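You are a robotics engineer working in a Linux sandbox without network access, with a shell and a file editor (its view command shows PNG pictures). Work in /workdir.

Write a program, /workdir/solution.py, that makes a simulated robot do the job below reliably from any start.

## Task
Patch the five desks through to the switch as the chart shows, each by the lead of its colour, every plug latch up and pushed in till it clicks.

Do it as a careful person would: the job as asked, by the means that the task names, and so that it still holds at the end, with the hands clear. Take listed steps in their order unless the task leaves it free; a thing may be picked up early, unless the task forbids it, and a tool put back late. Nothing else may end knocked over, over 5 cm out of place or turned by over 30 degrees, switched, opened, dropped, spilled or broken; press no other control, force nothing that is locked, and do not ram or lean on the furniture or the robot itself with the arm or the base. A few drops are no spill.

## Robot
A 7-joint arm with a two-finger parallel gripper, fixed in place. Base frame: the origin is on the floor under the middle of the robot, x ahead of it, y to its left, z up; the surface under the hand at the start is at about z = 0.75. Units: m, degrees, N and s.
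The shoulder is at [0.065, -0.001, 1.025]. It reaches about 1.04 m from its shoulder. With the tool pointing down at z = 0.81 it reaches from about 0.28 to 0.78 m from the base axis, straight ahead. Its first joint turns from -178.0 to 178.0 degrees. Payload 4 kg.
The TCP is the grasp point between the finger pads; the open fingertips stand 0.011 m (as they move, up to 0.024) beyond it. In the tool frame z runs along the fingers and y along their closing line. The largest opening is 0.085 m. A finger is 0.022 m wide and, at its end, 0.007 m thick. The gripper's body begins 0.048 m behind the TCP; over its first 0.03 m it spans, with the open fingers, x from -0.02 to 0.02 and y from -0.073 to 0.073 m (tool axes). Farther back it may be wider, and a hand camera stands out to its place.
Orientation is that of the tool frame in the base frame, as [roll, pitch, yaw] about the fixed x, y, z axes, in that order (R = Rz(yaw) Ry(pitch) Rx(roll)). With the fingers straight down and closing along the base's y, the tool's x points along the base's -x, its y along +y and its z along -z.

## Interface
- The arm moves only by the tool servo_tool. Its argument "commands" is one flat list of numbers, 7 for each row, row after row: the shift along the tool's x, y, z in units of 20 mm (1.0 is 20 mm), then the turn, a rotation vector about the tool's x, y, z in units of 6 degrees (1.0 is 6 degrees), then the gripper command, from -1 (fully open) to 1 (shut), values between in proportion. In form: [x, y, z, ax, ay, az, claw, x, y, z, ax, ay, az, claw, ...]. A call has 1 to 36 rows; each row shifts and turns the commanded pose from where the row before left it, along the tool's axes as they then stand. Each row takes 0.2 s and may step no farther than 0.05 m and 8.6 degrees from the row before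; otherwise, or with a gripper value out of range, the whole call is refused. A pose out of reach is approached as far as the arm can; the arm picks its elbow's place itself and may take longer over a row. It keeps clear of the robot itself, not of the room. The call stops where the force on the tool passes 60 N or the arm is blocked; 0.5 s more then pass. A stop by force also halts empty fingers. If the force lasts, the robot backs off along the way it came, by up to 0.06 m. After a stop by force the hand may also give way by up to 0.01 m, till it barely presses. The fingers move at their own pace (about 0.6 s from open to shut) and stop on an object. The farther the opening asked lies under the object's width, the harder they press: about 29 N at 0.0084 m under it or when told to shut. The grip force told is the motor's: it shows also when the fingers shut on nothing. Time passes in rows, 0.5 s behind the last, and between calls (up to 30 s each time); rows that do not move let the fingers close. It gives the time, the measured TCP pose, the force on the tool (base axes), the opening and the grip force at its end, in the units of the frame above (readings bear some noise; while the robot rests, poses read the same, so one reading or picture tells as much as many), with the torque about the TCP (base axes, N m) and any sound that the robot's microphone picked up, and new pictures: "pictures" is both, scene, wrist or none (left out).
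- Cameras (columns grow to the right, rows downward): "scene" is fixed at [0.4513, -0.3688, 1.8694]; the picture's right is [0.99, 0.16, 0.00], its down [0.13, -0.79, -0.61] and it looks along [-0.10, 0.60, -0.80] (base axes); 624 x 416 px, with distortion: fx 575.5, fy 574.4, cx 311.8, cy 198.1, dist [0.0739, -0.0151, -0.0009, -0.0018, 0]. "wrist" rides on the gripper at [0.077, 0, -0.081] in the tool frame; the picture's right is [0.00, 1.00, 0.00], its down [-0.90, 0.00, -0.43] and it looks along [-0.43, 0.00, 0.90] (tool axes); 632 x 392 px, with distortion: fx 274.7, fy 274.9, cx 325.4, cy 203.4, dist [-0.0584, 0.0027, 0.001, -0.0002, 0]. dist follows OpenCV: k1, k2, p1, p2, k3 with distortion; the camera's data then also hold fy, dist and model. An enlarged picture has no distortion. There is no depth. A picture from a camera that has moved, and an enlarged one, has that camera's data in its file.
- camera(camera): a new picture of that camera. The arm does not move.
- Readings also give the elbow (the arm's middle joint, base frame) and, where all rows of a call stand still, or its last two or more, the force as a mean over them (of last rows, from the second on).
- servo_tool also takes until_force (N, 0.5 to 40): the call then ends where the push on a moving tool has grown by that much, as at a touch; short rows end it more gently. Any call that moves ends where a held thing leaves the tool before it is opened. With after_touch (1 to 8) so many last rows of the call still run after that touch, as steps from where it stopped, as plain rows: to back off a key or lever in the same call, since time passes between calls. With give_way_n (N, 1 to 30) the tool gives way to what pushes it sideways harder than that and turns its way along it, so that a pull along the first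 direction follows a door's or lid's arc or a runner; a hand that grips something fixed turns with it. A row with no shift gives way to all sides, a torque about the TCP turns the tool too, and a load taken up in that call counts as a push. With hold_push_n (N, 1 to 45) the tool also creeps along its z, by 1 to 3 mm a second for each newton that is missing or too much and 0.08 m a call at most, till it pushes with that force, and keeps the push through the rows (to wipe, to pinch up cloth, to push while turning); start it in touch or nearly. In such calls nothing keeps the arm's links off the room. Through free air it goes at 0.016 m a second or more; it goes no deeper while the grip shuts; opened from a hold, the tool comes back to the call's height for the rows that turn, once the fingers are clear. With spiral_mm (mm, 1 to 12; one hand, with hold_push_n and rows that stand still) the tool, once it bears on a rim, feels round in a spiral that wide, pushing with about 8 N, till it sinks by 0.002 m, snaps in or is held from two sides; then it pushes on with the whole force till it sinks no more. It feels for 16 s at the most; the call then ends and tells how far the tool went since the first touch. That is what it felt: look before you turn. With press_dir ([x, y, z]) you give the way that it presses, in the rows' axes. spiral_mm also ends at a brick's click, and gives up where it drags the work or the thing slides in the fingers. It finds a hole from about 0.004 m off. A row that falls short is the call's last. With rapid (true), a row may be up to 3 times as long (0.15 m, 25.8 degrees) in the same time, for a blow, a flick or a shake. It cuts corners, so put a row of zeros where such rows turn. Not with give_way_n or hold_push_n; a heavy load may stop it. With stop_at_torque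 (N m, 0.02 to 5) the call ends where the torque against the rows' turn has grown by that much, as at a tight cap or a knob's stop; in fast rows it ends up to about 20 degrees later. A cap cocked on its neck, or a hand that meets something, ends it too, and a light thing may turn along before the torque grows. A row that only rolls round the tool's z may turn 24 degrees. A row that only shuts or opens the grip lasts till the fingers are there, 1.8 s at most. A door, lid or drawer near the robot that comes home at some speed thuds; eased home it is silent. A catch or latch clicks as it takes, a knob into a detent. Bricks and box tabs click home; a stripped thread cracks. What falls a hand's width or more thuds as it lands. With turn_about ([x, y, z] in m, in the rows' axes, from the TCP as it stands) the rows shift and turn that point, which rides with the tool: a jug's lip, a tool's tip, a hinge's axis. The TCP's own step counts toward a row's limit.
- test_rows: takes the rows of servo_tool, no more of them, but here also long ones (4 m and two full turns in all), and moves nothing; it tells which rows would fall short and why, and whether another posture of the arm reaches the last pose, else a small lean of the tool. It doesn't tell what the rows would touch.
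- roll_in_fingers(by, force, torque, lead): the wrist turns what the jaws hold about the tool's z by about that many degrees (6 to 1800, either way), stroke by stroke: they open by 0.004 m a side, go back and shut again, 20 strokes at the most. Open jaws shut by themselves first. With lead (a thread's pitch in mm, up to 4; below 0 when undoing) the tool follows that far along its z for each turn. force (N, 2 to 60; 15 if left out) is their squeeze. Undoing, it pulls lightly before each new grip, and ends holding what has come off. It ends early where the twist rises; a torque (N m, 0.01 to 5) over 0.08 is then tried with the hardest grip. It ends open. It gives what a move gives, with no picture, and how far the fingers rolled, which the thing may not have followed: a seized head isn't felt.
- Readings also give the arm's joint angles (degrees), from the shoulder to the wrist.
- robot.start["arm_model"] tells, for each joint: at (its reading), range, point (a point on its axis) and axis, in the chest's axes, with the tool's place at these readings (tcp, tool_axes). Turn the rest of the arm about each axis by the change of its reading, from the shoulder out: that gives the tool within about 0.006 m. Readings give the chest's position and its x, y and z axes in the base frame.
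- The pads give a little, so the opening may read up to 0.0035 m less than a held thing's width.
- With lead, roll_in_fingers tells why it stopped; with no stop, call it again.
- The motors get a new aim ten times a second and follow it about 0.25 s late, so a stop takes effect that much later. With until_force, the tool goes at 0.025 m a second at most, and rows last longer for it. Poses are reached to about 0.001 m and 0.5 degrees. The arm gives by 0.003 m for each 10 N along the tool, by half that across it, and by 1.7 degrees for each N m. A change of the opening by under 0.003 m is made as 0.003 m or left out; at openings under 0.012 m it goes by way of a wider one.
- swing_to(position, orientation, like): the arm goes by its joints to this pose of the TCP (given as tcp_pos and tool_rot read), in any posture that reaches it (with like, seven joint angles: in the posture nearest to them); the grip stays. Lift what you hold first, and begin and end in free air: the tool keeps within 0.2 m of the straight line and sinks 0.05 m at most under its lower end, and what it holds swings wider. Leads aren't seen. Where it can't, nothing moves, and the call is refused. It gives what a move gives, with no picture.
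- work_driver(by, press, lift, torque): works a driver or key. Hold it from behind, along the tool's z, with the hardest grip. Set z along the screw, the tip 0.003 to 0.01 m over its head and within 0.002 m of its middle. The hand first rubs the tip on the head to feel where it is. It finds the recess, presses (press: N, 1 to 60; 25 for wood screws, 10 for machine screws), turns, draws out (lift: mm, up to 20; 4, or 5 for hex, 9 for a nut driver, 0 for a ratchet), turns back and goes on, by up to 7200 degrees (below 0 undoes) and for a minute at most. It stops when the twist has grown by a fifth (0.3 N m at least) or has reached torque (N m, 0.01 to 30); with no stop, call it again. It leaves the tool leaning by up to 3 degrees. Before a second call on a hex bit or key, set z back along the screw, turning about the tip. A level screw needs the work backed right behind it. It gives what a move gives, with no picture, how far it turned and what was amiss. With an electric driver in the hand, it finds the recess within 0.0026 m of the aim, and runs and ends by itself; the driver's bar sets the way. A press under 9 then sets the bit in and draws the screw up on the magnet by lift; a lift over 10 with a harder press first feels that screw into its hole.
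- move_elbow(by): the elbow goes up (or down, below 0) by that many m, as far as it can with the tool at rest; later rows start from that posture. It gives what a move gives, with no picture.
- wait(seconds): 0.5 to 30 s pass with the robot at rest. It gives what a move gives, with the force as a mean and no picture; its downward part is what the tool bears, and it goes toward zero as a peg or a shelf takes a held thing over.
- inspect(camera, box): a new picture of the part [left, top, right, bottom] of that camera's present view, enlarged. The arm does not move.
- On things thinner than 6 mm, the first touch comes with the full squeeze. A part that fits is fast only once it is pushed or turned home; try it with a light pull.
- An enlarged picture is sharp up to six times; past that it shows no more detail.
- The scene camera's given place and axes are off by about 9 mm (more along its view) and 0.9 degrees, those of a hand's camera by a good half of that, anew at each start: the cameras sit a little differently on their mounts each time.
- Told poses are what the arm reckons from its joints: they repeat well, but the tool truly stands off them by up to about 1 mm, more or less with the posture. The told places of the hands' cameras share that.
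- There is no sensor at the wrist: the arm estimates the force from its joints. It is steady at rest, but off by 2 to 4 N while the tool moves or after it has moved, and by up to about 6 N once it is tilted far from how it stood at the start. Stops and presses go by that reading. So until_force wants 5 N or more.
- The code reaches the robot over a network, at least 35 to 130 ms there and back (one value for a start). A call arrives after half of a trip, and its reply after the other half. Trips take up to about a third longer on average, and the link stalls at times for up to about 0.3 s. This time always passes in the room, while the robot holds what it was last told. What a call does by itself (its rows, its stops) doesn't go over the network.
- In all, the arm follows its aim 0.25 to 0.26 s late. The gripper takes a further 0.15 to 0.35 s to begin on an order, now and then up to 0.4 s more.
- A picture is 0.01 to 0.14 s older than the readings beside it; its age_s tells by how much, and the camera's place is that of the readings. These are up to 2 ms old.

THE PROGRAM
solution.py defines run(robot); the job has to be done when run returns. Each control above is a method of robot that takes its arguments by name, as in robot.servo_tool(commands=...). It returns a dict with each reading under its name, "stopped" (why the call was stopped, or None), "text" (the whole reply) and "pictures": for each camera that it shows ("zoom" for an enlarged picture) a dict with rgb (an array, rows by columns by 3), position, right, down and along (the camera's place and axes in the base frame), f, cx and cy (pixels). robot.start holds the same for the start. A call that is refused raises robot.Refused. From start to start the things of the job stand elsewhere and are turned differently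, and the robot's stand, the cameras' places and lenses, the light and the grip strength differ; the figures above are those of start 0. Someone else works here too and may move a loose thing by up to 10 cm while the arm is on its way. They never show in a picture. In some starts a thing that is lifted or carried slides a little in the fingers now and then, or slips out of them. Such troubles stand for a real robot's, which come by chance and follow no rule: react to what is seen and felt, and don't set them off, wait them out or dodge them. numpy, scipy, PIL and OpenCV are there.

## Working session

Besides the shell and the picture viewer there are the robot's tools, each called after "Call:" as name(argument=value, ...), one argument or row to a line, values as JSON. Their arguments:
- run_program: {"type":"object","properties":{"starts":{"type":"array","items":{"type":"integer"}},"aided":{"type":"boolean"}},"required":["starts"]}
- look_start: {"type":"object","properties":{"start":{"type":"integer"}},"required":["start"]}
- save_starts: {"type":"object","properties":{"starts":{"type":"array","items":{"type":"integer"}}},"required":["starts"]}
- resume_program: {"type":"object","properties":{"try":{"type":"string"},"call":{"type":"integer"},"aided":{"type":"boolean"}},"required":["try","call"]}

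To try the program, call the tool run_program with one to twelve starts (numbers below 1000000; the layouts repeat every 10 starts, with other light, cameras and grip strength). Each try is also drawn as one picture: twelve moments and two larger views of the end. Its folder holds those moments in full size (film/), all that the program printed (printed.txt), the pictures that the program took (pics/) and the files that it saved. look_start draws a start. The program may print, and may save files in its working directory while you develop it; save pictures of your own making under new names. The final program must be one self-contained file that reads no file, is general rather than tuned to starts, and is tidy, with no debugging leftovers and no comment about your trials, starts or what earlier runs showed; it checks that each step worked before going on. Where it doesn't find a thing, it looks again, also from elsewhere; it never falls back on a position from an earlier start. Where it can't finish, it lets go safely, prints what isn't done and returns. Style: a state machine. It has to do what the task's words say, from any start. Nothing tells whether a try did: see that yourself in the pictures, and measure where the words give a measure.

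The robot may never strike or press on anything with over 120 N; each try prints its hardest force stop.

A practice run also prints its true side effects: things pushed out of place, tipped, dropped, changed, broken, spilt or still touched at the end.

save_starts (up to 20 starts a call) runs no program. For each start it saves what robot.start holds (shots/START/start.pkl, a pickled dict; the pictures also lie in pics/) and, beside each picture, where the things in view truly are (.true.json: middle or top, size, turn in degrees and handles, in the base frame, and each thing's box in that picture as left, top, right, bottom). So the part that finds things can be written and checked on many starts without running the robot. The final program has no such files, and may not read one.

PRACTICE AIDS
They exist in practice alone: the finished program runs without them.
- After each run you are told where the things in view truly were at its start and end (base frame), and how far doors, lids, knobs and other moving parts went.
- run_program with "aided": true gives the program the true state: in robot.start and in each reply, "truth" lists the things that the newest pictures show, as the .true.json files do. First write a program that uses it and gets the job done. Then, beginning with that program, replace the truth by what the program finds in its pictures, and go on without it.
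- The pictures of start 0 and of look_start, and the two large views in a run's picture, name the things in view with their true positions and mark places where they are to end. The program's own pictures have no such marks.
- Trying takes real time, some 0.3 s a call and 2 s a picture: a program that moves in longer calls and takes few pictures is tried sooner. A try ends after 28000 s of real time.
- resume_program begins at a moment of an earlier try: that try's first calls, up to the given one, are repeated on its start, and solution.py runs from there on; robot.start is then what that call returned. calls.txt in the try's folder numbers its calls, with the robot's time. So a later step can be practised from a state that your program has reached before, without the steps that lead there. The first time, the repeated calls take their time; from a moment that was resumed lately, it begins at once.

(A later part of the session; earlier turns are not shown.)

```bash
cd /workdir && ls && wc -l src/*.py && cat build.sh && cat dev/x4.py && cat dev/b.sh
```

```text
build.sh
dev
pics
runs
shots
solution.py
src
start0
tmp
    84 src/a_head.py
   135 src/b_arm.py
    78 src/c_cam.py
   182 src/d_box.py
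   115 src/e_read.py
   347 src/f_plug.py
   376 src/g_grasp.py
   766 src/h_job.py
  2083 total
#!/bin/bash
# usage: build.sh [extra dev files]
cd /workdir
python3 - "$@" <<'P'
import sys,glob
parts=[open(f).read().strip('\n') for f in sorted(glob.glob('src/*.py'))+sys.argv[1:]]
open('solution.py','w').write('\n\n\n'.join(parts)+'\n')
compile(open('solution.py').read(),'solution.py','exec')
P
MAX_ROUNDS = 28
#!/bin/bash
cd /workdir; python3 dev/brief.py "$@" | sed 's/\[STOP stopped in row [0-9]*: it sank[^]]*\]//g; s/([0-9.,-]*) //; s/G(22 r-\?0 u0) //; s/ |n0\.[0-9]*  */ /;s/ p-\?[0-2]\.[0-9] x-\?0\.[0-9] z-\?0\.[0-9]//; s/ 24\.5\]/]/g; s/ 42\.5\]/]/g; s/ g1[34]\.[0-9]//; s/\( S-\?[0-9.]*k[0-9.]*\((s[0-9.]*)\)\?\)\{3,\}/ CHECKS/; s/ \[SHORT [^]]*\]\]\?/ SHORT/g; s/ |a0\.[0-9]*\( p-\?[0-4]\.[0-9] x-\?[01]\.[0-9] z-\?[01]\.[0-9]\)\? k-\?[0-9.]*\( NONOSE\)\? m-\?[0-9]*\( *sp[0-9]*\)\? P17\( P24\)\?\( P31\)\?! S-\?0\.[0-9]k[0-9.]*\((s[0-9.]*)\)\?/ OK/; s/ h-\?[01] / /; s/ s0\.[89][0-9] / /; s/ k\(1\.[4-9]\|2\.[0-9]\) / /; s/ ERR[^]]*\] y[-0-9.]* t\([0-9]*\)/ t\1/g; s/ >CHOOSE//; s/ INS / /; s/ >LET_GO//' | cut -c1-${W:-150} | awk '{ if ($0 ~ /^[0-9]+ [a-z]+>[0-9]+ -?[0-9]+ (LOW |D )?OK$/) printf "%s %s%s; ", $1, $2, ($4=="LOW"?" L":$4=="D"?" D":""); else print }'
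```

```bash
cd /workdir && cat src/h_job.py
```

```text
STANDOFF = 19 * MM
PLAY, UNLATCHED = 1.2 * MM, 2.5 * MM  # How far out a plug may seem when it is home, and when it surely isn't.
IN_FINGERS = np.array([0.8 * MM, 1 * MM, 2 * MM, 0.005, 0.1, 0.005])  # How far off a held plug may sit.
MAX_SURVEYS, MAX_ROUNDS, MAX_SHUNTS, MAX_HOISTS, MAX_PUSHES, MAX_FAULTS = 3, 50, 3, 3, 3, 8


class Caught(Exception):
    """A cable holds the hand."""


class State(Enum):
    SURVEY = auto()
    CALIBRATE = auto()
    READ = auto()
    CHOOSE = auto()
    SHUNT = auto()
    PICK = auto()
    HOIST = auto()
    INSPECT = auto()
    GRIP = auto()
    LIFT = auto()
    CARRY = auto()
    ALIGN = auto()
    ENTER = auto()
    PUSH = auto()
    RELEASE = auto()
    TOW = auto()
    REGRIP = auto()
    SET_DOWN = auto()
    PUT_BACK = auto()
    LET_GO = auto()
    TURN_OVER = auto()
    CHECK = auto()
    RETIRE = auto()
    DONE = auto()


@dataclass(eq=False)
class Socket:
    """A jack that the chart wants filled."""
    lead: int
    box: Box
    index: int
    name: str
    filled: bool = False
    clicked: bool = False
    pushes: int = 0
    play: float = PLAY

    def seat(self):
        return Plug(self.lead, self.box.port(self.index, back=SEATED - NOSE[0]), self.box.axes)

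    @property
    def lean(self):
        """How the hand has to lean to push a plug in here."""
        return lean_for(self.box.port(self.index, 50 * MM), self.box.heading)

    def vacate(self):
        self.filled, self.clicked, self.pushes, self.play = False, False, 0, PLAY


class Job:
    def __init__(self, robot):
        self.robot = robot
        self.arm = Arm(robot)
        self.eye = Eye(robot, self.arm)
        self.boxes, self.views, self.sockets, self.snags = [], [], [], []
        self.surveys, self.rounds, self.searches, self.faults = 0, 0, 0, 0
        self.chosen = None
        self.tries, self.shunts, self.hoists, self.laid_out = Counter(), Counter(), Counter(), set()
        self.over, self.turnings, self.tows = defaultdict(set), defaultdict(list), defaultdict(list)

    def run(self):
        state = State.SURVEY
        while state is not State.DONE:
            try:
                state = self.step(state)
            except Exception as trouble:
                state = self.recover(state, trouble)
        if not self.sockets:
            print("Not done: the boxes or the chart could not be made out.")
        for socket in self.sockets:
            if not socket.filled:
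                print("Not done:", socket.name)

    def step(self, state):
        return getattr(self, state.name.lower())()

    def recover(self, state, trouble):
        """After a refused call or a picture that made no sense: lets go safely and starts afresh."""
        print(f"{state.name} was given up: {trouble!r}")
        self.faults += 1
        self.arm.aim_here()
        if state is State.RETIRE:
            return State.DONE
        if self.chosen:
            self.snags.append(self.chosen)
        if state in (State.LIFT, State.CARRY, State.ALIGN, State.TURN_OVER):
            return State.SET_DOWN
        return State.LET_GO

    # Finding the boxes and reading the chart.

    def survey(self):
        """Sweeps the table for the two boxes; each further sweep looks from elsewhere."""
        self.surveys += 1
        if self.surveys > MAX_SURVEYS:
            return State.RETIRE
        self.arm.open_to(OPEN)
        if self.arm.joints[5] > 0 or self.surveys > 1:
            self.arm.reset_posture()
        self.boxes, self.views = [], []
        start = bearing(self.arm.pos - SHOULDER)
        reach, lean, distance = ((0.6, 15, 0.38), (0.7, 25, 0.42), (0.5, 5, 0.4))[self.surveys - 1]
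        for azimuth in sorted(range(-35 - 10 * self.surveys, 96 + 10 * self.surveys, 30), key=lambda a: abs(a - start)):
            self.eye.face(SHOULDER * [1, 1, 0] + level_axes(azimuth) @ [reach, 0, TABLE_Z + BOX_HEIGHT], azimuth, lean, distance)
            for box in find_boxes(self.eye.shoot()):
                if all(np.linalg.norm(box.foot - other.foot) > 0.1 for other in self.boxes):
                    self.boxes.append(box)
            if len(self.boxes) == 2:
                self.boxes.sort(key=lambda box: -bearing(box.foot))
                return State.CALIBRATE
        return State.SURVEY

    def calibrate(self):
        for k, turn, lean, distance, slant in [(0, 0, 25, 0.27, 15), (0, 80, 0, 0.28, 12), (0, -65, 5, 0.30, 12),
                                               (1, -90, 0, 0.28, 12), (1, 0, 30, 0.27, 15), (1, 60, 5, 0.30, 12)]:
            box = self.boxes[k]
            self.eye.face(box.foot + UP * 45 * MM, box.heading + turn + 5 * (self.surveys - 1), lean, distance, slant)
            view = self.eye.shoot(box.marks(), 20)
            self.views.append((view, bright_quads(view)))
            self.eye.mount, self.boxes, counts, miss = calibrate(self.views, self.boxes, self.eye.mount)
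        self.say("calibrated", counts, miss)
        return State.READ if min(counts) >= 2 * PORTS and miss < 0.6 else State.SURVEY

    def read(self):
        """Reads the labels and the chart, from one place after another, till they agree."""
        bench = self.bench = Bench(self.boxes)
        views = [view for view, _ in self.views]
        self.stand_back()
        white = bench.survey_table(self.eye.shoot())
        ahead, left, _ = bench.axes.T
        for side, lean, distance in ((0, 40, 0.42), (0.03, 50, 0.42), (-0.06, 45, 0.4), (0, 35, 0.48)):
            for box in self.boxes:
                box.names = read_labels(views, box)
            middle = bench.spot(0.17, side, 0.14)
            self.eye.face(middle, bench.heading, lean, distance)
            rows = read_chart(self.eye.shoot(rectangle(middle, left * 0.2, ahead * 0.06 + UP * 0.12)), white, self.boxes)
            self.say("chart", bench.depth, [(a, round(b), c) for a, b, c in rows])
            self.sockets = self.sockets_for(rows)
            if self.sockets:
                self.palette = Palette(white, [hue for _, hue, _ in rows])
                return State.CHOOSE
            for box in self.boxes:
                self.eye.face(box.port(2.5, BOX_HEIGHT, LABEL_BACK), box.heading, lean - 30, 0.28)
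                views.append(self.eye.shoot(box.marks(), 20))
        return State.SURVEY

    def sockets_for(self, rows):
        """The jacks that the chart's rows name; none unless each row joins one box to the other."""
        names = [name for desk, _, port in rows for name in (desk, port)]
        if len(rows) != LEADS or None in names or len(set(names)) < len(names):
            return []
        for boxes in (self.boxes, self.boxes[::-1]):
            if all(box.names.count(name) == 1 for box, name in zip(boxes * LEADS, names)):
                return [Socket(lead, box, box.names.index(name), f"{colour_name(hue)} lead in {name}")
                        for lead, (desk, hue, port) in enumerate(rows) for box, name in zip(boxes, (desk, port))]
        return []

    # Choosing a plug.

    def withdraw(self, to, heading, lean):
        """Moves the empty hand away from its work, feeling for a cable that has caught on a finger."""
        guard = {"until_force": 11} if len(self.seated()) > 1 else {}
        for _ in range(3):
            arrived = self.arm.travel(to, heading, lean, **guard)
            if not self.arm.stopped:
                return arrived
            self.unhook()
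        raise Caught

    def unhook(self):
        """Opens wide and passes over the jacks: there the cable's own pull draws it off the finger."""
        arm, bench = self.arm, self.bench
        side = np.clip((arm.aim - bench.middle) @ bench.axes[:, 1], -0.1, 0.1)
        self.say("unhook", (arm.aim - bench.middle) @ bench.axes / MM, arm.force @ bench.axes)
        arm.line(bench.spot(-0.06, side, 0.11), until_force=20)
        if arm.pos[2] > bench.table + 0.08:
            arm.open_to(FULL_GAP)
            arm.line(bench.spot(0.02, side, 0.11), until_force=20)
            arm.line(bench.above(arm.aim, 0.28), until_force=11)
            arm.open_to(OPEN)

    def stand_back(self, side=0.0):
        """Takes the hand high above the table, from where the camera sees all of it."""
        arm, bench = self.arm, self.bench
        pose = bench.spot(-0.165, side, 0.35), bench.heading, -6
        if arm.aim[2] < bench.table + 0.125:
            self.withdraw(bench.above(arm.aim, 0.13), arm.heading, arm.lean)
        if not self.withdraw(*pose) or abs(arm.joints[2]) > 120 or arm.joints[5] > 0:
            arm.reset_posture()
            arm.travel(*pose)
        if abs(arm.joints[2]) > 70:
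            arm.raise_elbow()

    def seated(self):
        return [socket.seat() for socket in self.sockets if socket.filled]

    def anchor(self, lead):
        """The lead's plug that is in its jack already, or None."""
        return next((plug for plug in self.seated() if plug.lead == lead), None)

    def overview(self):
        bench, side = self.bench, (0, 0.15, -0.15)[self.searches % 3]
        self.stand_back(side)
        ahead, left, _ = bench.axes.T
        views = [self.eye.shoot(rectangle(bench.spot(-0.15, side + half), left * 0.14, ahead * 0.16)) for half in (0.12, -0.12)]
        views.append(self.eye.shoot())
        return Plan(views, self.palette, bench, self.seated(), bench.spot(-0.15, side), bench.axes, (0.24, 0.55), MM)

    def failures(self, plug):
        """How often the plug has been tried in vain where it lies now.  Out of reach counts as once."""
        out_of_reach = not can_reach(plug.pos, plug.heading) or self.bench.to_edge(plug.pos) < 0
        tries = sum(old.lead == plug.lead and np.linalg.norm(old.pos - plug.pos) < 15 * MM for old in self.snags)
        return 2 * tries + 1 if out_of_reach else tries

    def snag(self, state):
        self.snags.append(self.chosen)
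        return state

    def sidings(self, lead, plugs):
        """Where the lead may wait: first where it lies, then where it can be drawn to."""
        poor = sum(6 * bool(hemmed_in(self.plan, plug.pos, plug.heading) or self.failures(plug)) for plug in plugs)
        sidings = [Siding(outline_of(plugs), poor)]
        if len(plugs) == 2 and self.shunts[lead] < MAX_SHUNTS:
            burden = set.union(*map(self.plan.on_top, plugs)) - {HIDDEN}
            for siding in plan_sidings(self.plan, plugs, [plug for plug in self.loose if plug.lead != lead]):
                siding.cost += 5 * len(burden) + 1.5 * self.shunts[lead]
                sidings.append(siding)
        return sidings

    def schedule(self, loose):
        """The order in which the leads get least in each other's way, and for each lead the places
        where it may wait, the best first."""
        def arrange(order):
            own, chosen = {}, {}
            for k, lead in enumerate(order):
                exposed = np.linalg.norm([exposures[first, lead] for first in order[:k]], axis=0).sum(-1) if k else 0
                own[lead] = efforts[lead] + exposed + 8 * k * bool(self.anchor(lead) or lead in self.laid_out) - 12 * k * (self.tries[lead] // 6)
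                chosen[lead] = own[lead].argmin()
            costs = dict(own)
            for k, lead in 2 * list(enumerate(order)):
                costs[lead] = (own[lead] + sum(jostles[first, lead][chosen[first]] for first in order[:k])
                               + sum(jostles[lead, later][:, chosen[later]] for later in order[k + 1:]))
                chosen[lead] = costs[lead].argmin()
            return (sum(own[lead][chosen[lead]] for lead in order)
                    + sum(jostles[first, later][chosen[first], chosen[later]] for first, later in combinations(order, 2))), costs

        sidings = {lead: self.sidings(lead, plugs) for lead, plugs in loose.items()}
        efforts = {lead: np.array([siding.cost for siding in sidings[lead]], float) for lead in loose}
        exposures, jostles = {}, {}
        for first, later in permutations(loose, 2):
            seats = [socket.seat() for socket in self.sockets if socket.lead == first]
            weight = 1 + any(brink(self.bench, plug) is not None for plug in loose[later])
            exposures[first, later] = weight * exposure(self.bench, seats, np.array([siding.outline[:2] for siding in sidings[later]]))
            jostles[first, later] = jostling(sidings[first], sidings[later], later in self.over[first])
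        nearest_first = sorted(loose, key=lambda lead: min(self.bench.room(plug.pos) for plug in loose[lead]))
        _, costs = min(map(arrange, permutations(nearest_first)), key=lambda arrangement: arrangement[0])
        self.say("order", tuple(costs), [round(float(np.min(c)), 1) for c in costs.values()], [round(float(c[0]), 1) for c in costs.values()], list(self.over.items()))
        return {lead: [sidings[lead][k] for k in np.argsort(cost)] for lead, cost in costs.items()}

    def choose(self):
        self.rounds += 1
        empty = [socket for socket in self.sockets if not socket.filled]
        if not empty or self.rounds > MAX_ROUNDS:
            return State.CHECK
        self.plan = self.overview()
        loose = {lead: self.plan.loose_plugs(lead) for lead in {socket.lead for socket in empty}}
        self.searches = 0 if all(loose.values()) else self.searches + 1
        loose = {lead: plugs for lead, plugs in loose.items() if plugs}
        if not loose:
            return State.CHOOSE
        self.loose, self.doubted = [plug for plugs in loose.values() for plug in plugs], []
        for lead, plugs in loose.items():
            # A crossing that was seen once counts for as long as the two leads touch.
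            self.over[lead] = self.over[lead].union(*map(self.plan.on_top, plugs)) & self.plan.touching(lead) & set(loose)
        order = self.schedule(loose)
        moves = [(lead, sidings[0]) for lead, sidings in order.items() if sidings[0].path]
        if moves:
            self.move = min(moves, key=lambda move: (len(self.over[move[0]]), move[1].cost))
            return State.SHUNT
        # A lead that is woven into a half-patched one gets one end plugged in before it can be hauled away.
        first = next(iter(order))
        woven = self.over[first] if self.anchor(first) else ()
        lead = next((lead for lead in order if lead in woven and not self.anchor(lead) and self.tries[lead] < 4), first)
        self.tries[lead] += 1
        self.move = next(((lead, siding) for siding in order[lead] if siding.path), None)
        plugs, sockets = loose[lead], sorted((s for s in empty if s.lead == lead), key=lambda s: -bearing(s.box.foot))
        # The left plug of a pair goes to the left box, so that the lead isn't crossed.
        if len(plugs) == 2:
            self.pairs = list(zip(max(permutations(plugs), key=lambda pair: winding(*pair)), sockets))
        else:
            self.pairs = list(product(plugs, sockets))
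        return State.PICK

    def shunt(self):
        """Sets the shut fingers down inside a lead's bend, and draws it to where the patched leads
< truncated lines 308-472 >
... _ = box.axes.T
        span = (self.jack - anchor) @ left
        side, lifted = np.sign(span), self.bench.above(arm.aim, 0.25) - anchor
        last = anchor + left * (span + side * 0.07) - ahead * 0.09 + UP * 0.09
        turn = arm.turn_to(last, box.heading + side * 45)
        return [(anchor + lifted * min(1, 0.85 * CABLE_LENGTH / np.linalg.norm(lifted)), arm.heading),
                (anchor + left * side * 0.1 - ahead * 0.15 + UP * 0.38, arm.heading + turn / 2), (last, arm.heading + turn)]

    def carry(self):
        arm, socket, bench = self.arm, self.socket, self.bench
        self.jack, self.misses = socket.box.port(socket.index), 0
        pos, axes = self.pose_at(-STANDOFF)
        anchor = self.anchor(socket.lead)
        self.say("pinned", self.pinned and bool(anchor))
        if anchor and not self.pinned and not self.lead_through(self.arch_from(anchor.at(TAIL))):
            # The cable runs under another after all: go on low.
            arm.line(bench.above(arm.aim, max(HOVER, arm.aim[2] - bench.table - 0.15)))
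        goal = bench.above(pos, HOVER), socket.box.heading
        points, turn = round_about(bench, self.ends, pos), arm.turn_to(*goal)
        self.say("detour", *[np.round((p - bench.middle) @ bench.axes[:, :2] / MM).astype(int).tolist() for p in points])
        self.lead_through([(point, arm.heading + turn * (k + 1) / len(points)) for k, point in enumerate(points)])
        for rise in (40 * MM, -20 * MM, None):
            if self.lead_through([goal], 18):
                break
            self.say("held back", (arm.aim - bench.middle) @ bench.axes / MM, arm.force @ bench.axes)
            if rise is None or arm.gap < BOOT[2]:
                return State.PUT_BACK
            # Cables that bind on each other come free when they are slackened and drawn on another line.
            back = bench.above(arm.aim - unit((pos - arm.aim) * [1, 1, 0]) * 0.05 - bench.axes[:, 0] * 0.03, HOVER + rise)
            self.lead_through([(back, arm.heading)])
        if self.askew:
            return State.TURN_OVER
        if arm.line(pos, axes, step=0.015, rest=2):
            self.say("carried", arm.force @ socket.box.axes, arm.gap)
            return State.ALIGN
        return self.snag(State.SET_DOWN)

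    # Plugging it in.

    def align(self):
        """Measures the plug in the fingers and the jack in one picture."""
        arm, box = self.arm, self.socket.box
        guess = self.in_hand()
        frame = rectangle(self.jack, box.axes[:, 1] * 13 * MM, UP * 15 * MM)
        view = self.eye.shoot(np.vstack([guess.hull(4 * MM), frame]))
        leads = self.palette.classify(view)
        for rough in (fit_plug(view, leads, guess, 2 * IN_FINGERS, reach=6 * MM), guess):
            nose = nose_tip(view, rough)
            if nose is not None:
                break
        plug = fit_plug(view, leads, guess, IN_FINGERS, nose=nose, start=rough)
        jack = locate_jack(view, box, self.socket.index)
        self.say("align", plug, (plug.pos - guess.pos) @ guess.axes / MM, nose is not None, jack is not None and (jack - self.jack) @ box.axes / MM, 0.0)
        if plug.score < 0.25 or not self.holds_plug():
            return State.SET_DOWN
        pitch = Rotation.from_matrix(tool_axes(0) @ arm.axes.T @ plug.axes).as_rotvec(degrees=True)[1]
        self.held = arm.axes.T @ (plug.pos - arm.pos), tool_axes(0, pitch).T
        self.sight = arm.axes.T @ unit(plug.at(NOSE[0]) - view.pos)
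        if jack is not None:
            self.jack = jack
        if abs(pitch - self.socket.lean) > 17 or not hand_is_clear(self.plan, *self.pose_at(SEATED - 4 * MM), arm.gap, 0):
            return State.SET_DOWN
        return State.ENTER

    def enter(self):
        """Brings the nose into the jack's mouth."""
        arm, ahead = self.arm, self.socket.box.axes[:, 0]
        arm.heard = ""
        arm.line(*self.pose_at(-5 * MM), step=6 * MM)
        arm.touch(ahead * (SEATED + 8 * MM), 8)
        met = self.depth()
        self.say("met", met)
        if self.holds_plug() and met < 3 * MM:
            self.misses += 1
            if self.misses == 1 and -10 * MM < met < -1.2 * MM:
                # The picture gave the nose's line of sight; the touch tells how far along it the nose is.
                self.held = self.held[0] - self.sight * met / (arm.axes @ self.sight @ ahead), self.held[1]
                arm.line(arm.aim - ahead * 5 * MM, rest=0)
                return State.ENTER
            arm.press(ahead, 15, 10, spiral_mm=3)
            self.say("spiral", self.depth())
            if self.depth() > 3 * MM:
                self.square_up()
        if self.holds_plug() and self.depth() > 2.5 * MM:
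            return State.PUSH
        arm.line(*self.pose_at(-STANDOFF), step=8 * MM, rest=2)
        return State.ALIGN if self.misses < 4 and self.holds_plug() else State.SET_DOWN

    def square_up(self):
        """Feeling for the mouth leaves the plug askew: turns it square about its nose."""
        depth = self.depth()
        self.jack = self.in_hand().at(NOSE[0]) - self.socket.box.axes[:, 0] * depth
        self.arm.line(*self.pose_at(depth - 0.5 * MM))

    def push(self):
        """Presses harder and harder till the latch clicks, then once more to the stop."""
        arm, socket = self.arm, self.socket
        ahead = socket.box.axes[:, 0]
        for force in (17, 24, 31, 38, 45)[:5 if socket.pushes and not socket.clicked else 4]:
            arm.press(ahead, force, 9)
            self.say("pressed", force, self.depth(), arm.force @ socket.box.axes, arm.heard)
            if "snap" in arm.heard:
                arm.press(ahead, force, 5)
                break
        arm.relax(ahead)
        self.say("home", self.depth(), arm.force @ socket.box.axes)
        socket.pushes += 1
        if not socket.clicked and "snap" not in arm.heard and socket.pushes >= MAX_PUSHES:
            if arm.line(*self.pose_at(-STANDOFF), step=4 * MM, until_force=20):
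                socket.vacate()
                return State.SET_DOWN
        return State.RELEASE

    def release(self):
        arm, socket = self.arm, self.socket
        arm.open_to(OPEN)
        arm.line(arm.aim - socket.box.axes[:, 0] * 3 * MM + UP * 5 * MM, rest=0)
        socket.clicked |= "snap" in arm.heard
        self.withdraw(self.bench.above(arm.aim, HOVER), socket.box.heading, socket.lean)
        if self.judge(socket):
            return State.REGRIP
        if socket.filled:
            self.snags.clear()
        return State.CHOOSE

    def judge(self, socket):
        """Looks at the jack, up to three times, and notes whether it is done.  True if its plug
        wants another push."""
        seat = socket.seat()
        for side, turn in ((0, 0), (25 * MM, 15), (-25 * MM, -15)):
            self.withdraw(*self.overlook(seat.at(0, side), socket.box.heading + turn))
            view = self.eye.shoot(seat.hull(12 * MM))
            leads = self.palette.classify(view)
            paint_hull(leads, view.project(block(seat.pos, seat.axes, [NOSE[0] - SEATED, -0.03, 8 * MM], [0.06, 0.03, 0.03])), BARE)
            plug = fit_plug(view, leads, seat, np.array([6 * MM, 1.5 * MM, 0.3 * MM, 0.02, 0.03, 0.05]), reach=5 * MM)
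            self.say("seat", plug, (plug.pos - seat.pos) @ seat.axes / MM, 0.0 if latch_roll(view, leads, plug) is None else 0.002)
            if plug.score > 0.35:
                break
        else:
            socket.vacate()
            return False
        self.socket, self.plug = socket, plug
        short = (seat.pos - plug.pos) @ seat.axes[:, 0]
        socket.clicked &= short < UNLATCHED
        if socket.clicked:
            socket.filled = short < socket.play
            socket.play = max(PLAY, short + 0.8 * MM) if socket.filled else UNLATCHED
        else:
            socket.filled = short < 0.8 * MM and socket.pushes > 1 and latch_roll(view, leads, plug) is not None
        return not socket.filled

    def regrip(self):
        """Takes hold of a plug that sits in its jack, but not home."""
        arm, socket, plug = self.arm, self.socket, self.plug
        pos = plug.at(-5 * MM, 0, -4 * MM) - tool_axes(socket.box.heading, socket.lean)[:, 2] * TIP
        arm.heard = ""
        arm.travel(self.bench.above(pos, HOVER), socket.box.heading, socket.lean)
        if arm.line(pos, step=10 * MM, until_force=8):
            arm.open_to(0)
        if self.holds_plug():
            self.held = arm.axes.T @ (plug.pos - arm.pos), tool_axes(0, socket.lean).T
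            self.jack = socket.box.port(socket.index)
            return State.PUSH
        socket.pushes += 1
        if socket.pushes <= MAX_PUSHES:
            return State.RELEASE
        arm.open_to(OPEN)
        return State.CHOOSE

    # Getting at plugs that lie badly.

    def hover_over(self, grasp):
        self.arm.rise_to(self.bench.table + HOVER)
        self.arm.travel(self.bench.above(grasp.pos, HOVER), grasp.heading, grasp.lean)

    def pinch(self, grasp, spot):
        """Looks for the cable that was seen at this spot from afar, and grips it.  True if the
        fingers hold it, and it alone."""
        self.hover_over(grasp)
        view, (ahead, left, _), across = self.eye.shoot(), level_axes(grasp.heading).T, np.arange(-25, 25, 0.5) * MM
        line = grid(self.bench.above(spot + self.plan.parallax(spot), CABLE_WIDTH / 2), left, across, ahead, np.zeros(1))
        seen = across[view.sample(line, np.float32(self.palette.classify(view) == self.plug.lead))[0] > 0.5]
        if not len(seen):
            return False
        shift = seen[np.abs(seen - min(seen, key=abs)) < 1.2 * CABLE_WIDTH].mean()
        height = self.come_down(replace(grasp, pos=grasp.pos + left * shift))
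        if abs(height) < 5.5 * MM:
            self.arm.line(self.arm.aim + UP * 0.6 * MM, rest=0)
            self.arm.open_to(0)
        self.say("touched", height, "shut", self.arm.gap, shift)
        return 0.4 < self.arm.gap / CABLE_WIDTH < 1.5

    def tow(self):
        """Draws a plug that the fingers can't get at into the open by its cable."""
        arm, earlier = self.arm, self.tows[self.plug.lead]
        vain = [spot for pos, spot in earlier if np.linalg.norm(pos - self.plug.pos) < 25 * MM]
        if len(vain) % 2:
            self.plug.cable = other_way_round(self.plug.cable)
        tow = plan_tow(self.plan, self.plug, self.others, vain)
        self.say("tow", tow and ((tow[0].pos - self.bench.middle) @ self.bench.axes / MM, ("PULL", "SWING")[len(tow[2]) - 2], (tow[2][-1][0] - self.bench.middle) @ self.bench.axes / MM, round(tow[2][-1][1] - tow[0].heading)))
        if tow is None:
            return self.snag(State.CHOOSE)
        grasp, spot, path = tow
        earlier.append((self.plug.pos, spot))
        if self.pinch(grasp, spot):
            for to, heading in path:
                if not arm.travel(to, heading, step=10 * MM, spin=6, until_force=9):
                    break
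            if hand_is_clear(self.plan, self.bench.above(arm.aim, TIP), arm.aim_axes, grasp.gap):
                arm.touch(self.bench.above(arm.aim, TIP - 5 * MM) - arm.aim)
        arm.open_to(grasp.gap)
        return self.snag(State.CHOOSE)

    def free_place(self, near, headings, fronts):
        """The clear bit of table for the held plug that is nearest to a point, and a heading for it.
        `fronts` are the millimetres that it may lie in front of the boxes."""
        bench, anchor = self.bench, self.anchor(self.plug.lead)
        image = np.where(self.plan.leads == self.plug.lead, 0, clutter(self.plan, self.others))
        places = (bench.spot(0, (near - bench.middle) @ bench.axes[:, 1], BOOT[2])
                  + patch(-np.array(fronts), range(-126, 127, 14)) @ bench.axes.T)
        edge = brink(bench, self.chosen)

        def cost(pos, heading):
            if anchor:
                risk = 20 * (np.linalg.norm(pos - anchor.pos) > 0.8 * CABLE_LENGTH)
            else:
                # A lead that hangs over the edge mustn't be paid out any farther.
                risk = edge is not None and max(0, np.linalg.norm(self.chosen.pos - edge) + 0.05 - np.linalg.norm(pos - edge)) / (5 * MM)
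            return crowding(self.plan, image, pos, heading) + np.linalg.norm((pos - near)[:2]) / 0.08 + risk

        return min(product(places, headings), key=lambda place: cost(*place))

    def lay_down(self, pos, heading, roll=0.0):
        arm, height = self.arm, HOVER - 10 * MM
        arm.rise_to(self.bench.table + height)
        arm.travel(self.bench.above(pos, height), heading, arm.lean, step=0.02, spin=6, until_force=12)
        if arm.stopped:
            roll = 0
        axes = rolled_axes(arm.heading, arm.lean, roll)
        arm.line(arm.aim + (arm.aim_axes - axes) @ self.held[0], axes, until_force=15)
        arm.touch(-UP * (arm.aim[2] - self.bench.table))

    def set_down(self):
        """Lays the held plug on a free bit of table."""
        if self.arm.gap > 3 * MM:
            self.lay_down(*self.free_place(self.arm.aim, self.arm.heading + np.array([0, -30, 30]), range(90, 190, 14)))
        return State.LET_GO

    def put_back(self):
        """Takes a plug whose cable is caught back to where it lay."""
        if self.arm.gap > 3 * MM:
            self.lay_down(self.grasp.pos, self.grasp.heading)
        return self.snag(State.LET_GO)

    def let_go(self):
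        if self.faults <= MAX_FAULTS + 1:
            self.arm.open_to(OPEN)
        if self.faults > MAX_FAULTS:
            return State.RETIRE
        return State.CHOOSE if self.sockets else State.SURVEY

    def turn_over(self):
        """Lays the held plug down on an edge, so that it tips toward latch up.  Upside down, it is
        rolled against the last time."""
        arm, rolls = self.arm, self.turnings[self.plug.lead]
        rolls.append(-math.copysign(60, rolls[-1] if rolls and self.askew == 180 else self.askew))
        self.say("turn", self.askew, rolls)
        self.lay_down(*self.free_place(arm.aim, self.bench.heading + np.array([0, -20, 20]), (130, 145, 160)), rolls[-1])
        arm.open_to(OPEN + 6 * MM)
        arm.line(arm.aim - arm.aim_axes[:, 2] * 30 * MM, step=6 * MM, until_force=11)
        arm.line(self.bench.above(arm.aim, HOVER), until_force=11)
        return State.CHOOSE if len(rolls) % 4 else self.snag(State.CHOOSE)

    # Finishing.

    def check(self):
        """A last look at every plug, as later work may have loosened one."""
        self.stand_back()
        for socket in sorted(self.sockets, key=lambda s: bearing(s.seat().pos)):
            if socket.filled and self.judge(socket) and self.rounds <= MAX_ROUNDS:
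                return State.REGRIP
        done = all(socket.filled for socket in self.sockets)
        return State.RETIRE if done or self.rounds > MAX_ROUNDS else State.CHOOSE

    def retire(self):
        if self.sockets:
            self.stand_back()
        return State.DONE

    def say(self, *what):
        pass


def run(robot):
    Job(robot).run()
```

```bash
cd /workdir && sed -n 305,475p src/h_job.py
```

```text
    def shunt(self):
        """Sets the shut fingers down inside a lead's bend, and draws it to where the patched leads
        won't come to lie on its plugs."""
        arm, (lead, siding) = self.arm, self.move
        self.shunts[lead] += 1
        self.say("shunt", lead, (siding.path[0].pos - self.bench.middle) @ self.bench.axes / MM, (siding.path[-1].pos - self.bench.middle) @ self.bench.axes / MM, round(siding.path[-1].heading - siding.path[0].heading), round(siding.path[-1].lean), ((siding.outline[:2] - self.bench.middle) @ self.bench.axes[:, :2] / MM).ravel())
        shift = self.plan.parallax(siding.path[0].pos)
        self.hover_over(siding.path[0])
        height = self.come_down(replace(siding.path[0], pos=siding.path[0].pos + shift))
        self.say("touched", height)
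        if abs(height) < 2.5 * MM:
            path = siding.path + siding.path[-2:-1]
            arm.follow([(hook.pos + shift + UP * (height + 0.7 * MM), hook.axes) for hook in path], until_force=9)
        arm.line(arm.aim + UP * 40 * MM, step=10 * MM, until_force=11)
        arm.open_to(OPEN)
        return State.CHOOSE

    def pick(self):
        """Of the lead's plugs, the one that gives least trouble.  Else the one on the side of the
        boxes, as its cable needn't cross the other."""
        self.plug, self.socket = min(self.pairs, key=lambda pair: (
            self.failures(pair[0]), not pair[0].score, pair[0] in self.doubted, -self.bench.to_edge(pair[0].pos)))
        plug, lead = self.plug, self.plug.lead
        self.chosen, self.others = plug, [other for other in self.loose if other is not plug]
        self.ends = [plug, *(other for other in self.others if other.lead == lead)]
        self.pinned = bool(self.over[lead] or self.plan.on_top(plug, 0.1))
        bend = find_bend(self.ends)
        # A bend that is dragged far pushes the other plug under the patched leads or off the table.
        dragged = bend and lead not in self.laid_out and drag_of(bend[0], self.socket.seat().pos) > 60 * MM
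        if bend and self.hoists[lead] < MAX_HOISTS and not self.over[lead] and (dragged or self.failures(plug)):
            self.hoisting = plan_hoist(self.plan, self.ends, [other for other in self.others if other.lead != lead],
                                       [socket.seat().pos for _, socket in self.pairs])
            self.say("hoist", round(drag_of(bend[0], self.socket.seat().pos) / MM), bool(self.hoisting) and (round(self.hoisting[0].lean), round(INFO[0], 1), np.round((INFO[1] - self.bench.middle) @ self.bench.axes[:, :2] / MM).astype(int).tolist(), round(INFO[2] - self.bench.heading)))
            if self.hoisting:
                return State.HOIST
        if self.failures(plug) % 2:
            return State.SHUNT if self.move else State.TOW
        return State.INSPECT

    def hoist(self):
        """Lifts a free lead by its bend, and lays it where each plug can be taken to its jack alone."""
        arm, lead, (grasp, spot, path) = self.arm, self.plug.lead, self.hoisting
        self.hoists[lead] += 1
        if self.pinch(grasp, spot):
            for k, stop in enumerate(path):
                arm.travel(*stop, step=0.02, spin=6, **({"until_force": 9} if k in (0, 1, 2, len(path) - 1) else {}))
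                if arm.stopped and k < 3:
                    arm.line(self.bench.above(grasp.pos, HOVER), grasp.axes)
                    arm.touch(-UP * HOVER)
                    break
            else:
                self.laid_out.add(lead)
        arm.open_to(grasp.gap)
        return State.CHOOSE

    def overlook(self, point, heading):
        """The stance that has the camera above the point and a little behind it."""
        lean = lean_for(self.bench.above(point + level_axes(heading)[:, 0] * 45 * MM, HOVER + 15 * MM), heading)
        return self.eye.stance(point, heading, lean, (self.bench.table + 0.196 - point[2]) / math.cos(math.radians(10 + lean)), 10)

    def inspect(self):
        """A close look, and the choice of a grasp."""
        plug = self.plug
        self.arm.travel(*self.overlook(plug.pos, plug.heading))
        view = self.eye.shoot(rectangle(plug.at(-15 * MM), plug.axes[:, 0] * 50 * MM, plug.axes[:, 1] * 50 * MM))
        near = Plan([view], self.palette, self.bench, self.seated(), plug.pos, plug.axes, (80 * MM, 60 * MM), 0.5 * MM)
        doubt, likeness = (10 * MM, 0.9) if plug.score else (25 * MM, 0.7)
        found = [p for p in near.search(plug.lead)
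                 if np.linalg.norm(p.pos - plug.pos) < doubt and p.axes[:, 0] @ plug.axes[:, 0] > likeness]
        if not found:
            return self.snag(State.CHOOSE if plug.score else State.PICK)
        leads = self.palette.classify(view)
        self.plug = fit_plug(view, leads, found[0], np.array([3 * MM, 3 * MM, 1 * MM, 0.02, 0.03, 0.1]))
        self.plug.cable = plug.cable
        self.covered = is_covered(near, self.plug)
        self.roll = latch_roll(view, leads, self.plug)
        if self.roll is None:
            self.roll = latch_side(view, self.plug) * (10 if self.covered else 120)
        # The fingers square a plug that is a little askew.  Across its corners they jam, and try again rolled farther.
        off = self.roll if abs(self.roll) < 48 else self.roll - math.copysign(90, self.roll)
        tilt = 0 if self.covered or abs(self.roll) > 90 else max(abs(off) - 12, 0)
        grasps = (plan_grasp(near, self.plug, self.others, self.socket.lean, math.copysign(tilt + more, off)) for more in (0, 20))
        self.grasps = list(takewhile(bool, grasps))
        self.say("near", self.plug, "notch", self.roll * MM, "covered", self.covered, self.grasps[0] if self.grasps else None)
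        if not self.grasps or self.plug.score < 0.3:
            return self.snag(State.PICK)
        if off != self.roll and len(self.pairs) > 1 and plug not in self.doubted:
            self.doubted.append(plug)
            return State.PICK
        return State.GRIP

    # Picking it up.

    def come_down(self, grasp):
        """Lowers the open fingers till they touch.  Returns how far that is above the table."""
        arm = self.arm
        arm.open_to(grasp.gap)
        if (arm.line(self.bench.above(grasp.landing, HOVER), grasp.axes, rest=0)
                and arm.line(grasp.landing + UP * 40 * MM, step=20 * MM)):
            arm.touch(-UP * 52 * MM, 7)
        return arm.pos[2] - grasp.pos[2]

    def grip(self):
        self.grasp = self.grasps.pop(0)
        arm, plug, grasp = self.arm, self.plug, self.grasp
        height = self.come_down(grasp)
        self.say("touched", height)
        if abs(height) > 6.5 * MM:
            return self.snag(State.CHOOSE)
        arm.line(grasp.pos + UP * (height + 0.8 * MM), step=6 * MM, until_force=10)
        if abs(grasp.roll) > 15:
            # The lower finger rises as it shuts: let it bear on the table.
            arm.line(arm.aim - UP * (0.8 + abs(grasp.roll) / 25) * MM)
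        arm.open_to(0)
        if arm.gap > 2 * BOOT[1] + 2 * MM and height < 3 * MM and abs(grasp.roll) <= 15:
            # A cable lies beside the boot: grip above it.
            arm.open_to(grasp.gap)
            arm.line(arm.aim + UP * 4.7 * MM)
            arm.open_to(0)
        self.say("shut", arm.gap, (arm.pos - grasp.pos) @ plug.axes)
        on_its_side = abs(arm.gap - 2 * BOOT[2]) < 0.8 * MM
        if abs(arm.gap - 2 * BOOT[1]) > 1.2 * MM and not on_its_side:
            jammed = arm.gap > 2 * BOOT[1]
            arm.open_to(grasp.gap)
            return State.GRIP if jammed and self.grasps else self.snag(State.CHOOSE)
        local = arm.axes.T @ (self.bench.above(plug.pos, BOOT[2] + abs(arm.axes[2, 1]) * 5 * MM) - arm.pos)
        self.held = local * [1, 0, 1], tool_axes(0, self.socket.lean).T
        if self.covered or grasp.run_up:
            back = arm.aim - plug.axes[:, 0] * 45 * MM + UP * 6 * MM
            if hand_is_clear(self.plan, back, arm.aim_axes, arm.gap):
                arm.line(back, step=10 * MM, rest=0)
        self.askew = min((90, -90) if on_its_side else (0, 180), key=lambda askew: abs(wrap(grasp.roll + askew - self.roll)))
        return State.LIFT

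    def lead_through(self, stops, force=12):
        """Carries the plug through points and headings.  False if its cable holds it back."""
        for to, heading in stops:
            self.arm.travel(to, heading, self.socket.lean, step=0.02, spin=6, until_force=force)
            if self.arm.stopped:
                return False
        return True

    def lift(self):
        if not self.lead_through([(self.bench.above(self.arm.aim, HOVER), self.arm.heading)], 16) or self.arm.gap < BOOT[2]:
            return State.PUT_BACK
        # A half-patched lead has no twist where it lies as it will in the end: its plug is turned there.
        return State.TURN_OVER if self.askew and not self.anchor(self.plug.lead) else State.CARRY

    def in_hand(self):
        return Plug(self.plug.lead, self.arm.pos + self.arm.axes @ self.held[0], self.arm.axes @ self.held[1])

    def holds_plug(self):
        return abs(self.arm.gap - 2 * BOOT[1]) < 3 * MM

    def pose_at(self, depth):
        """The tool's pose that has the held plug square to the jack, its tip that deep in it."""
        box = self.socket.box
        axes = box.axes @ self.held[1].T
        return self.jack + box.axes[:, 0] * (depth - NOSE[0]) - axes @ self.held[0], axes

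    def depth(self):
        return (self.in_hand().at(NOSE[0]) - self.jack) @ self.socket.box.axes[:, 0]

    def arch_from(self, anchor):
        """Points and headings that lift a half-patched lead off the table and lay it down from above."""
        arm, box = self.arm, self.socket.box
        ahead, left, _ = box.axes.T
        span = (self.jack - anchor) @ left
        side, lifted = np.sign(span), self.bench.above(arm.aim, 0.25) - anchor
        last = anchor + left * (span + side * 0.07) - ahead * 0.09 + UP * 0.09
```

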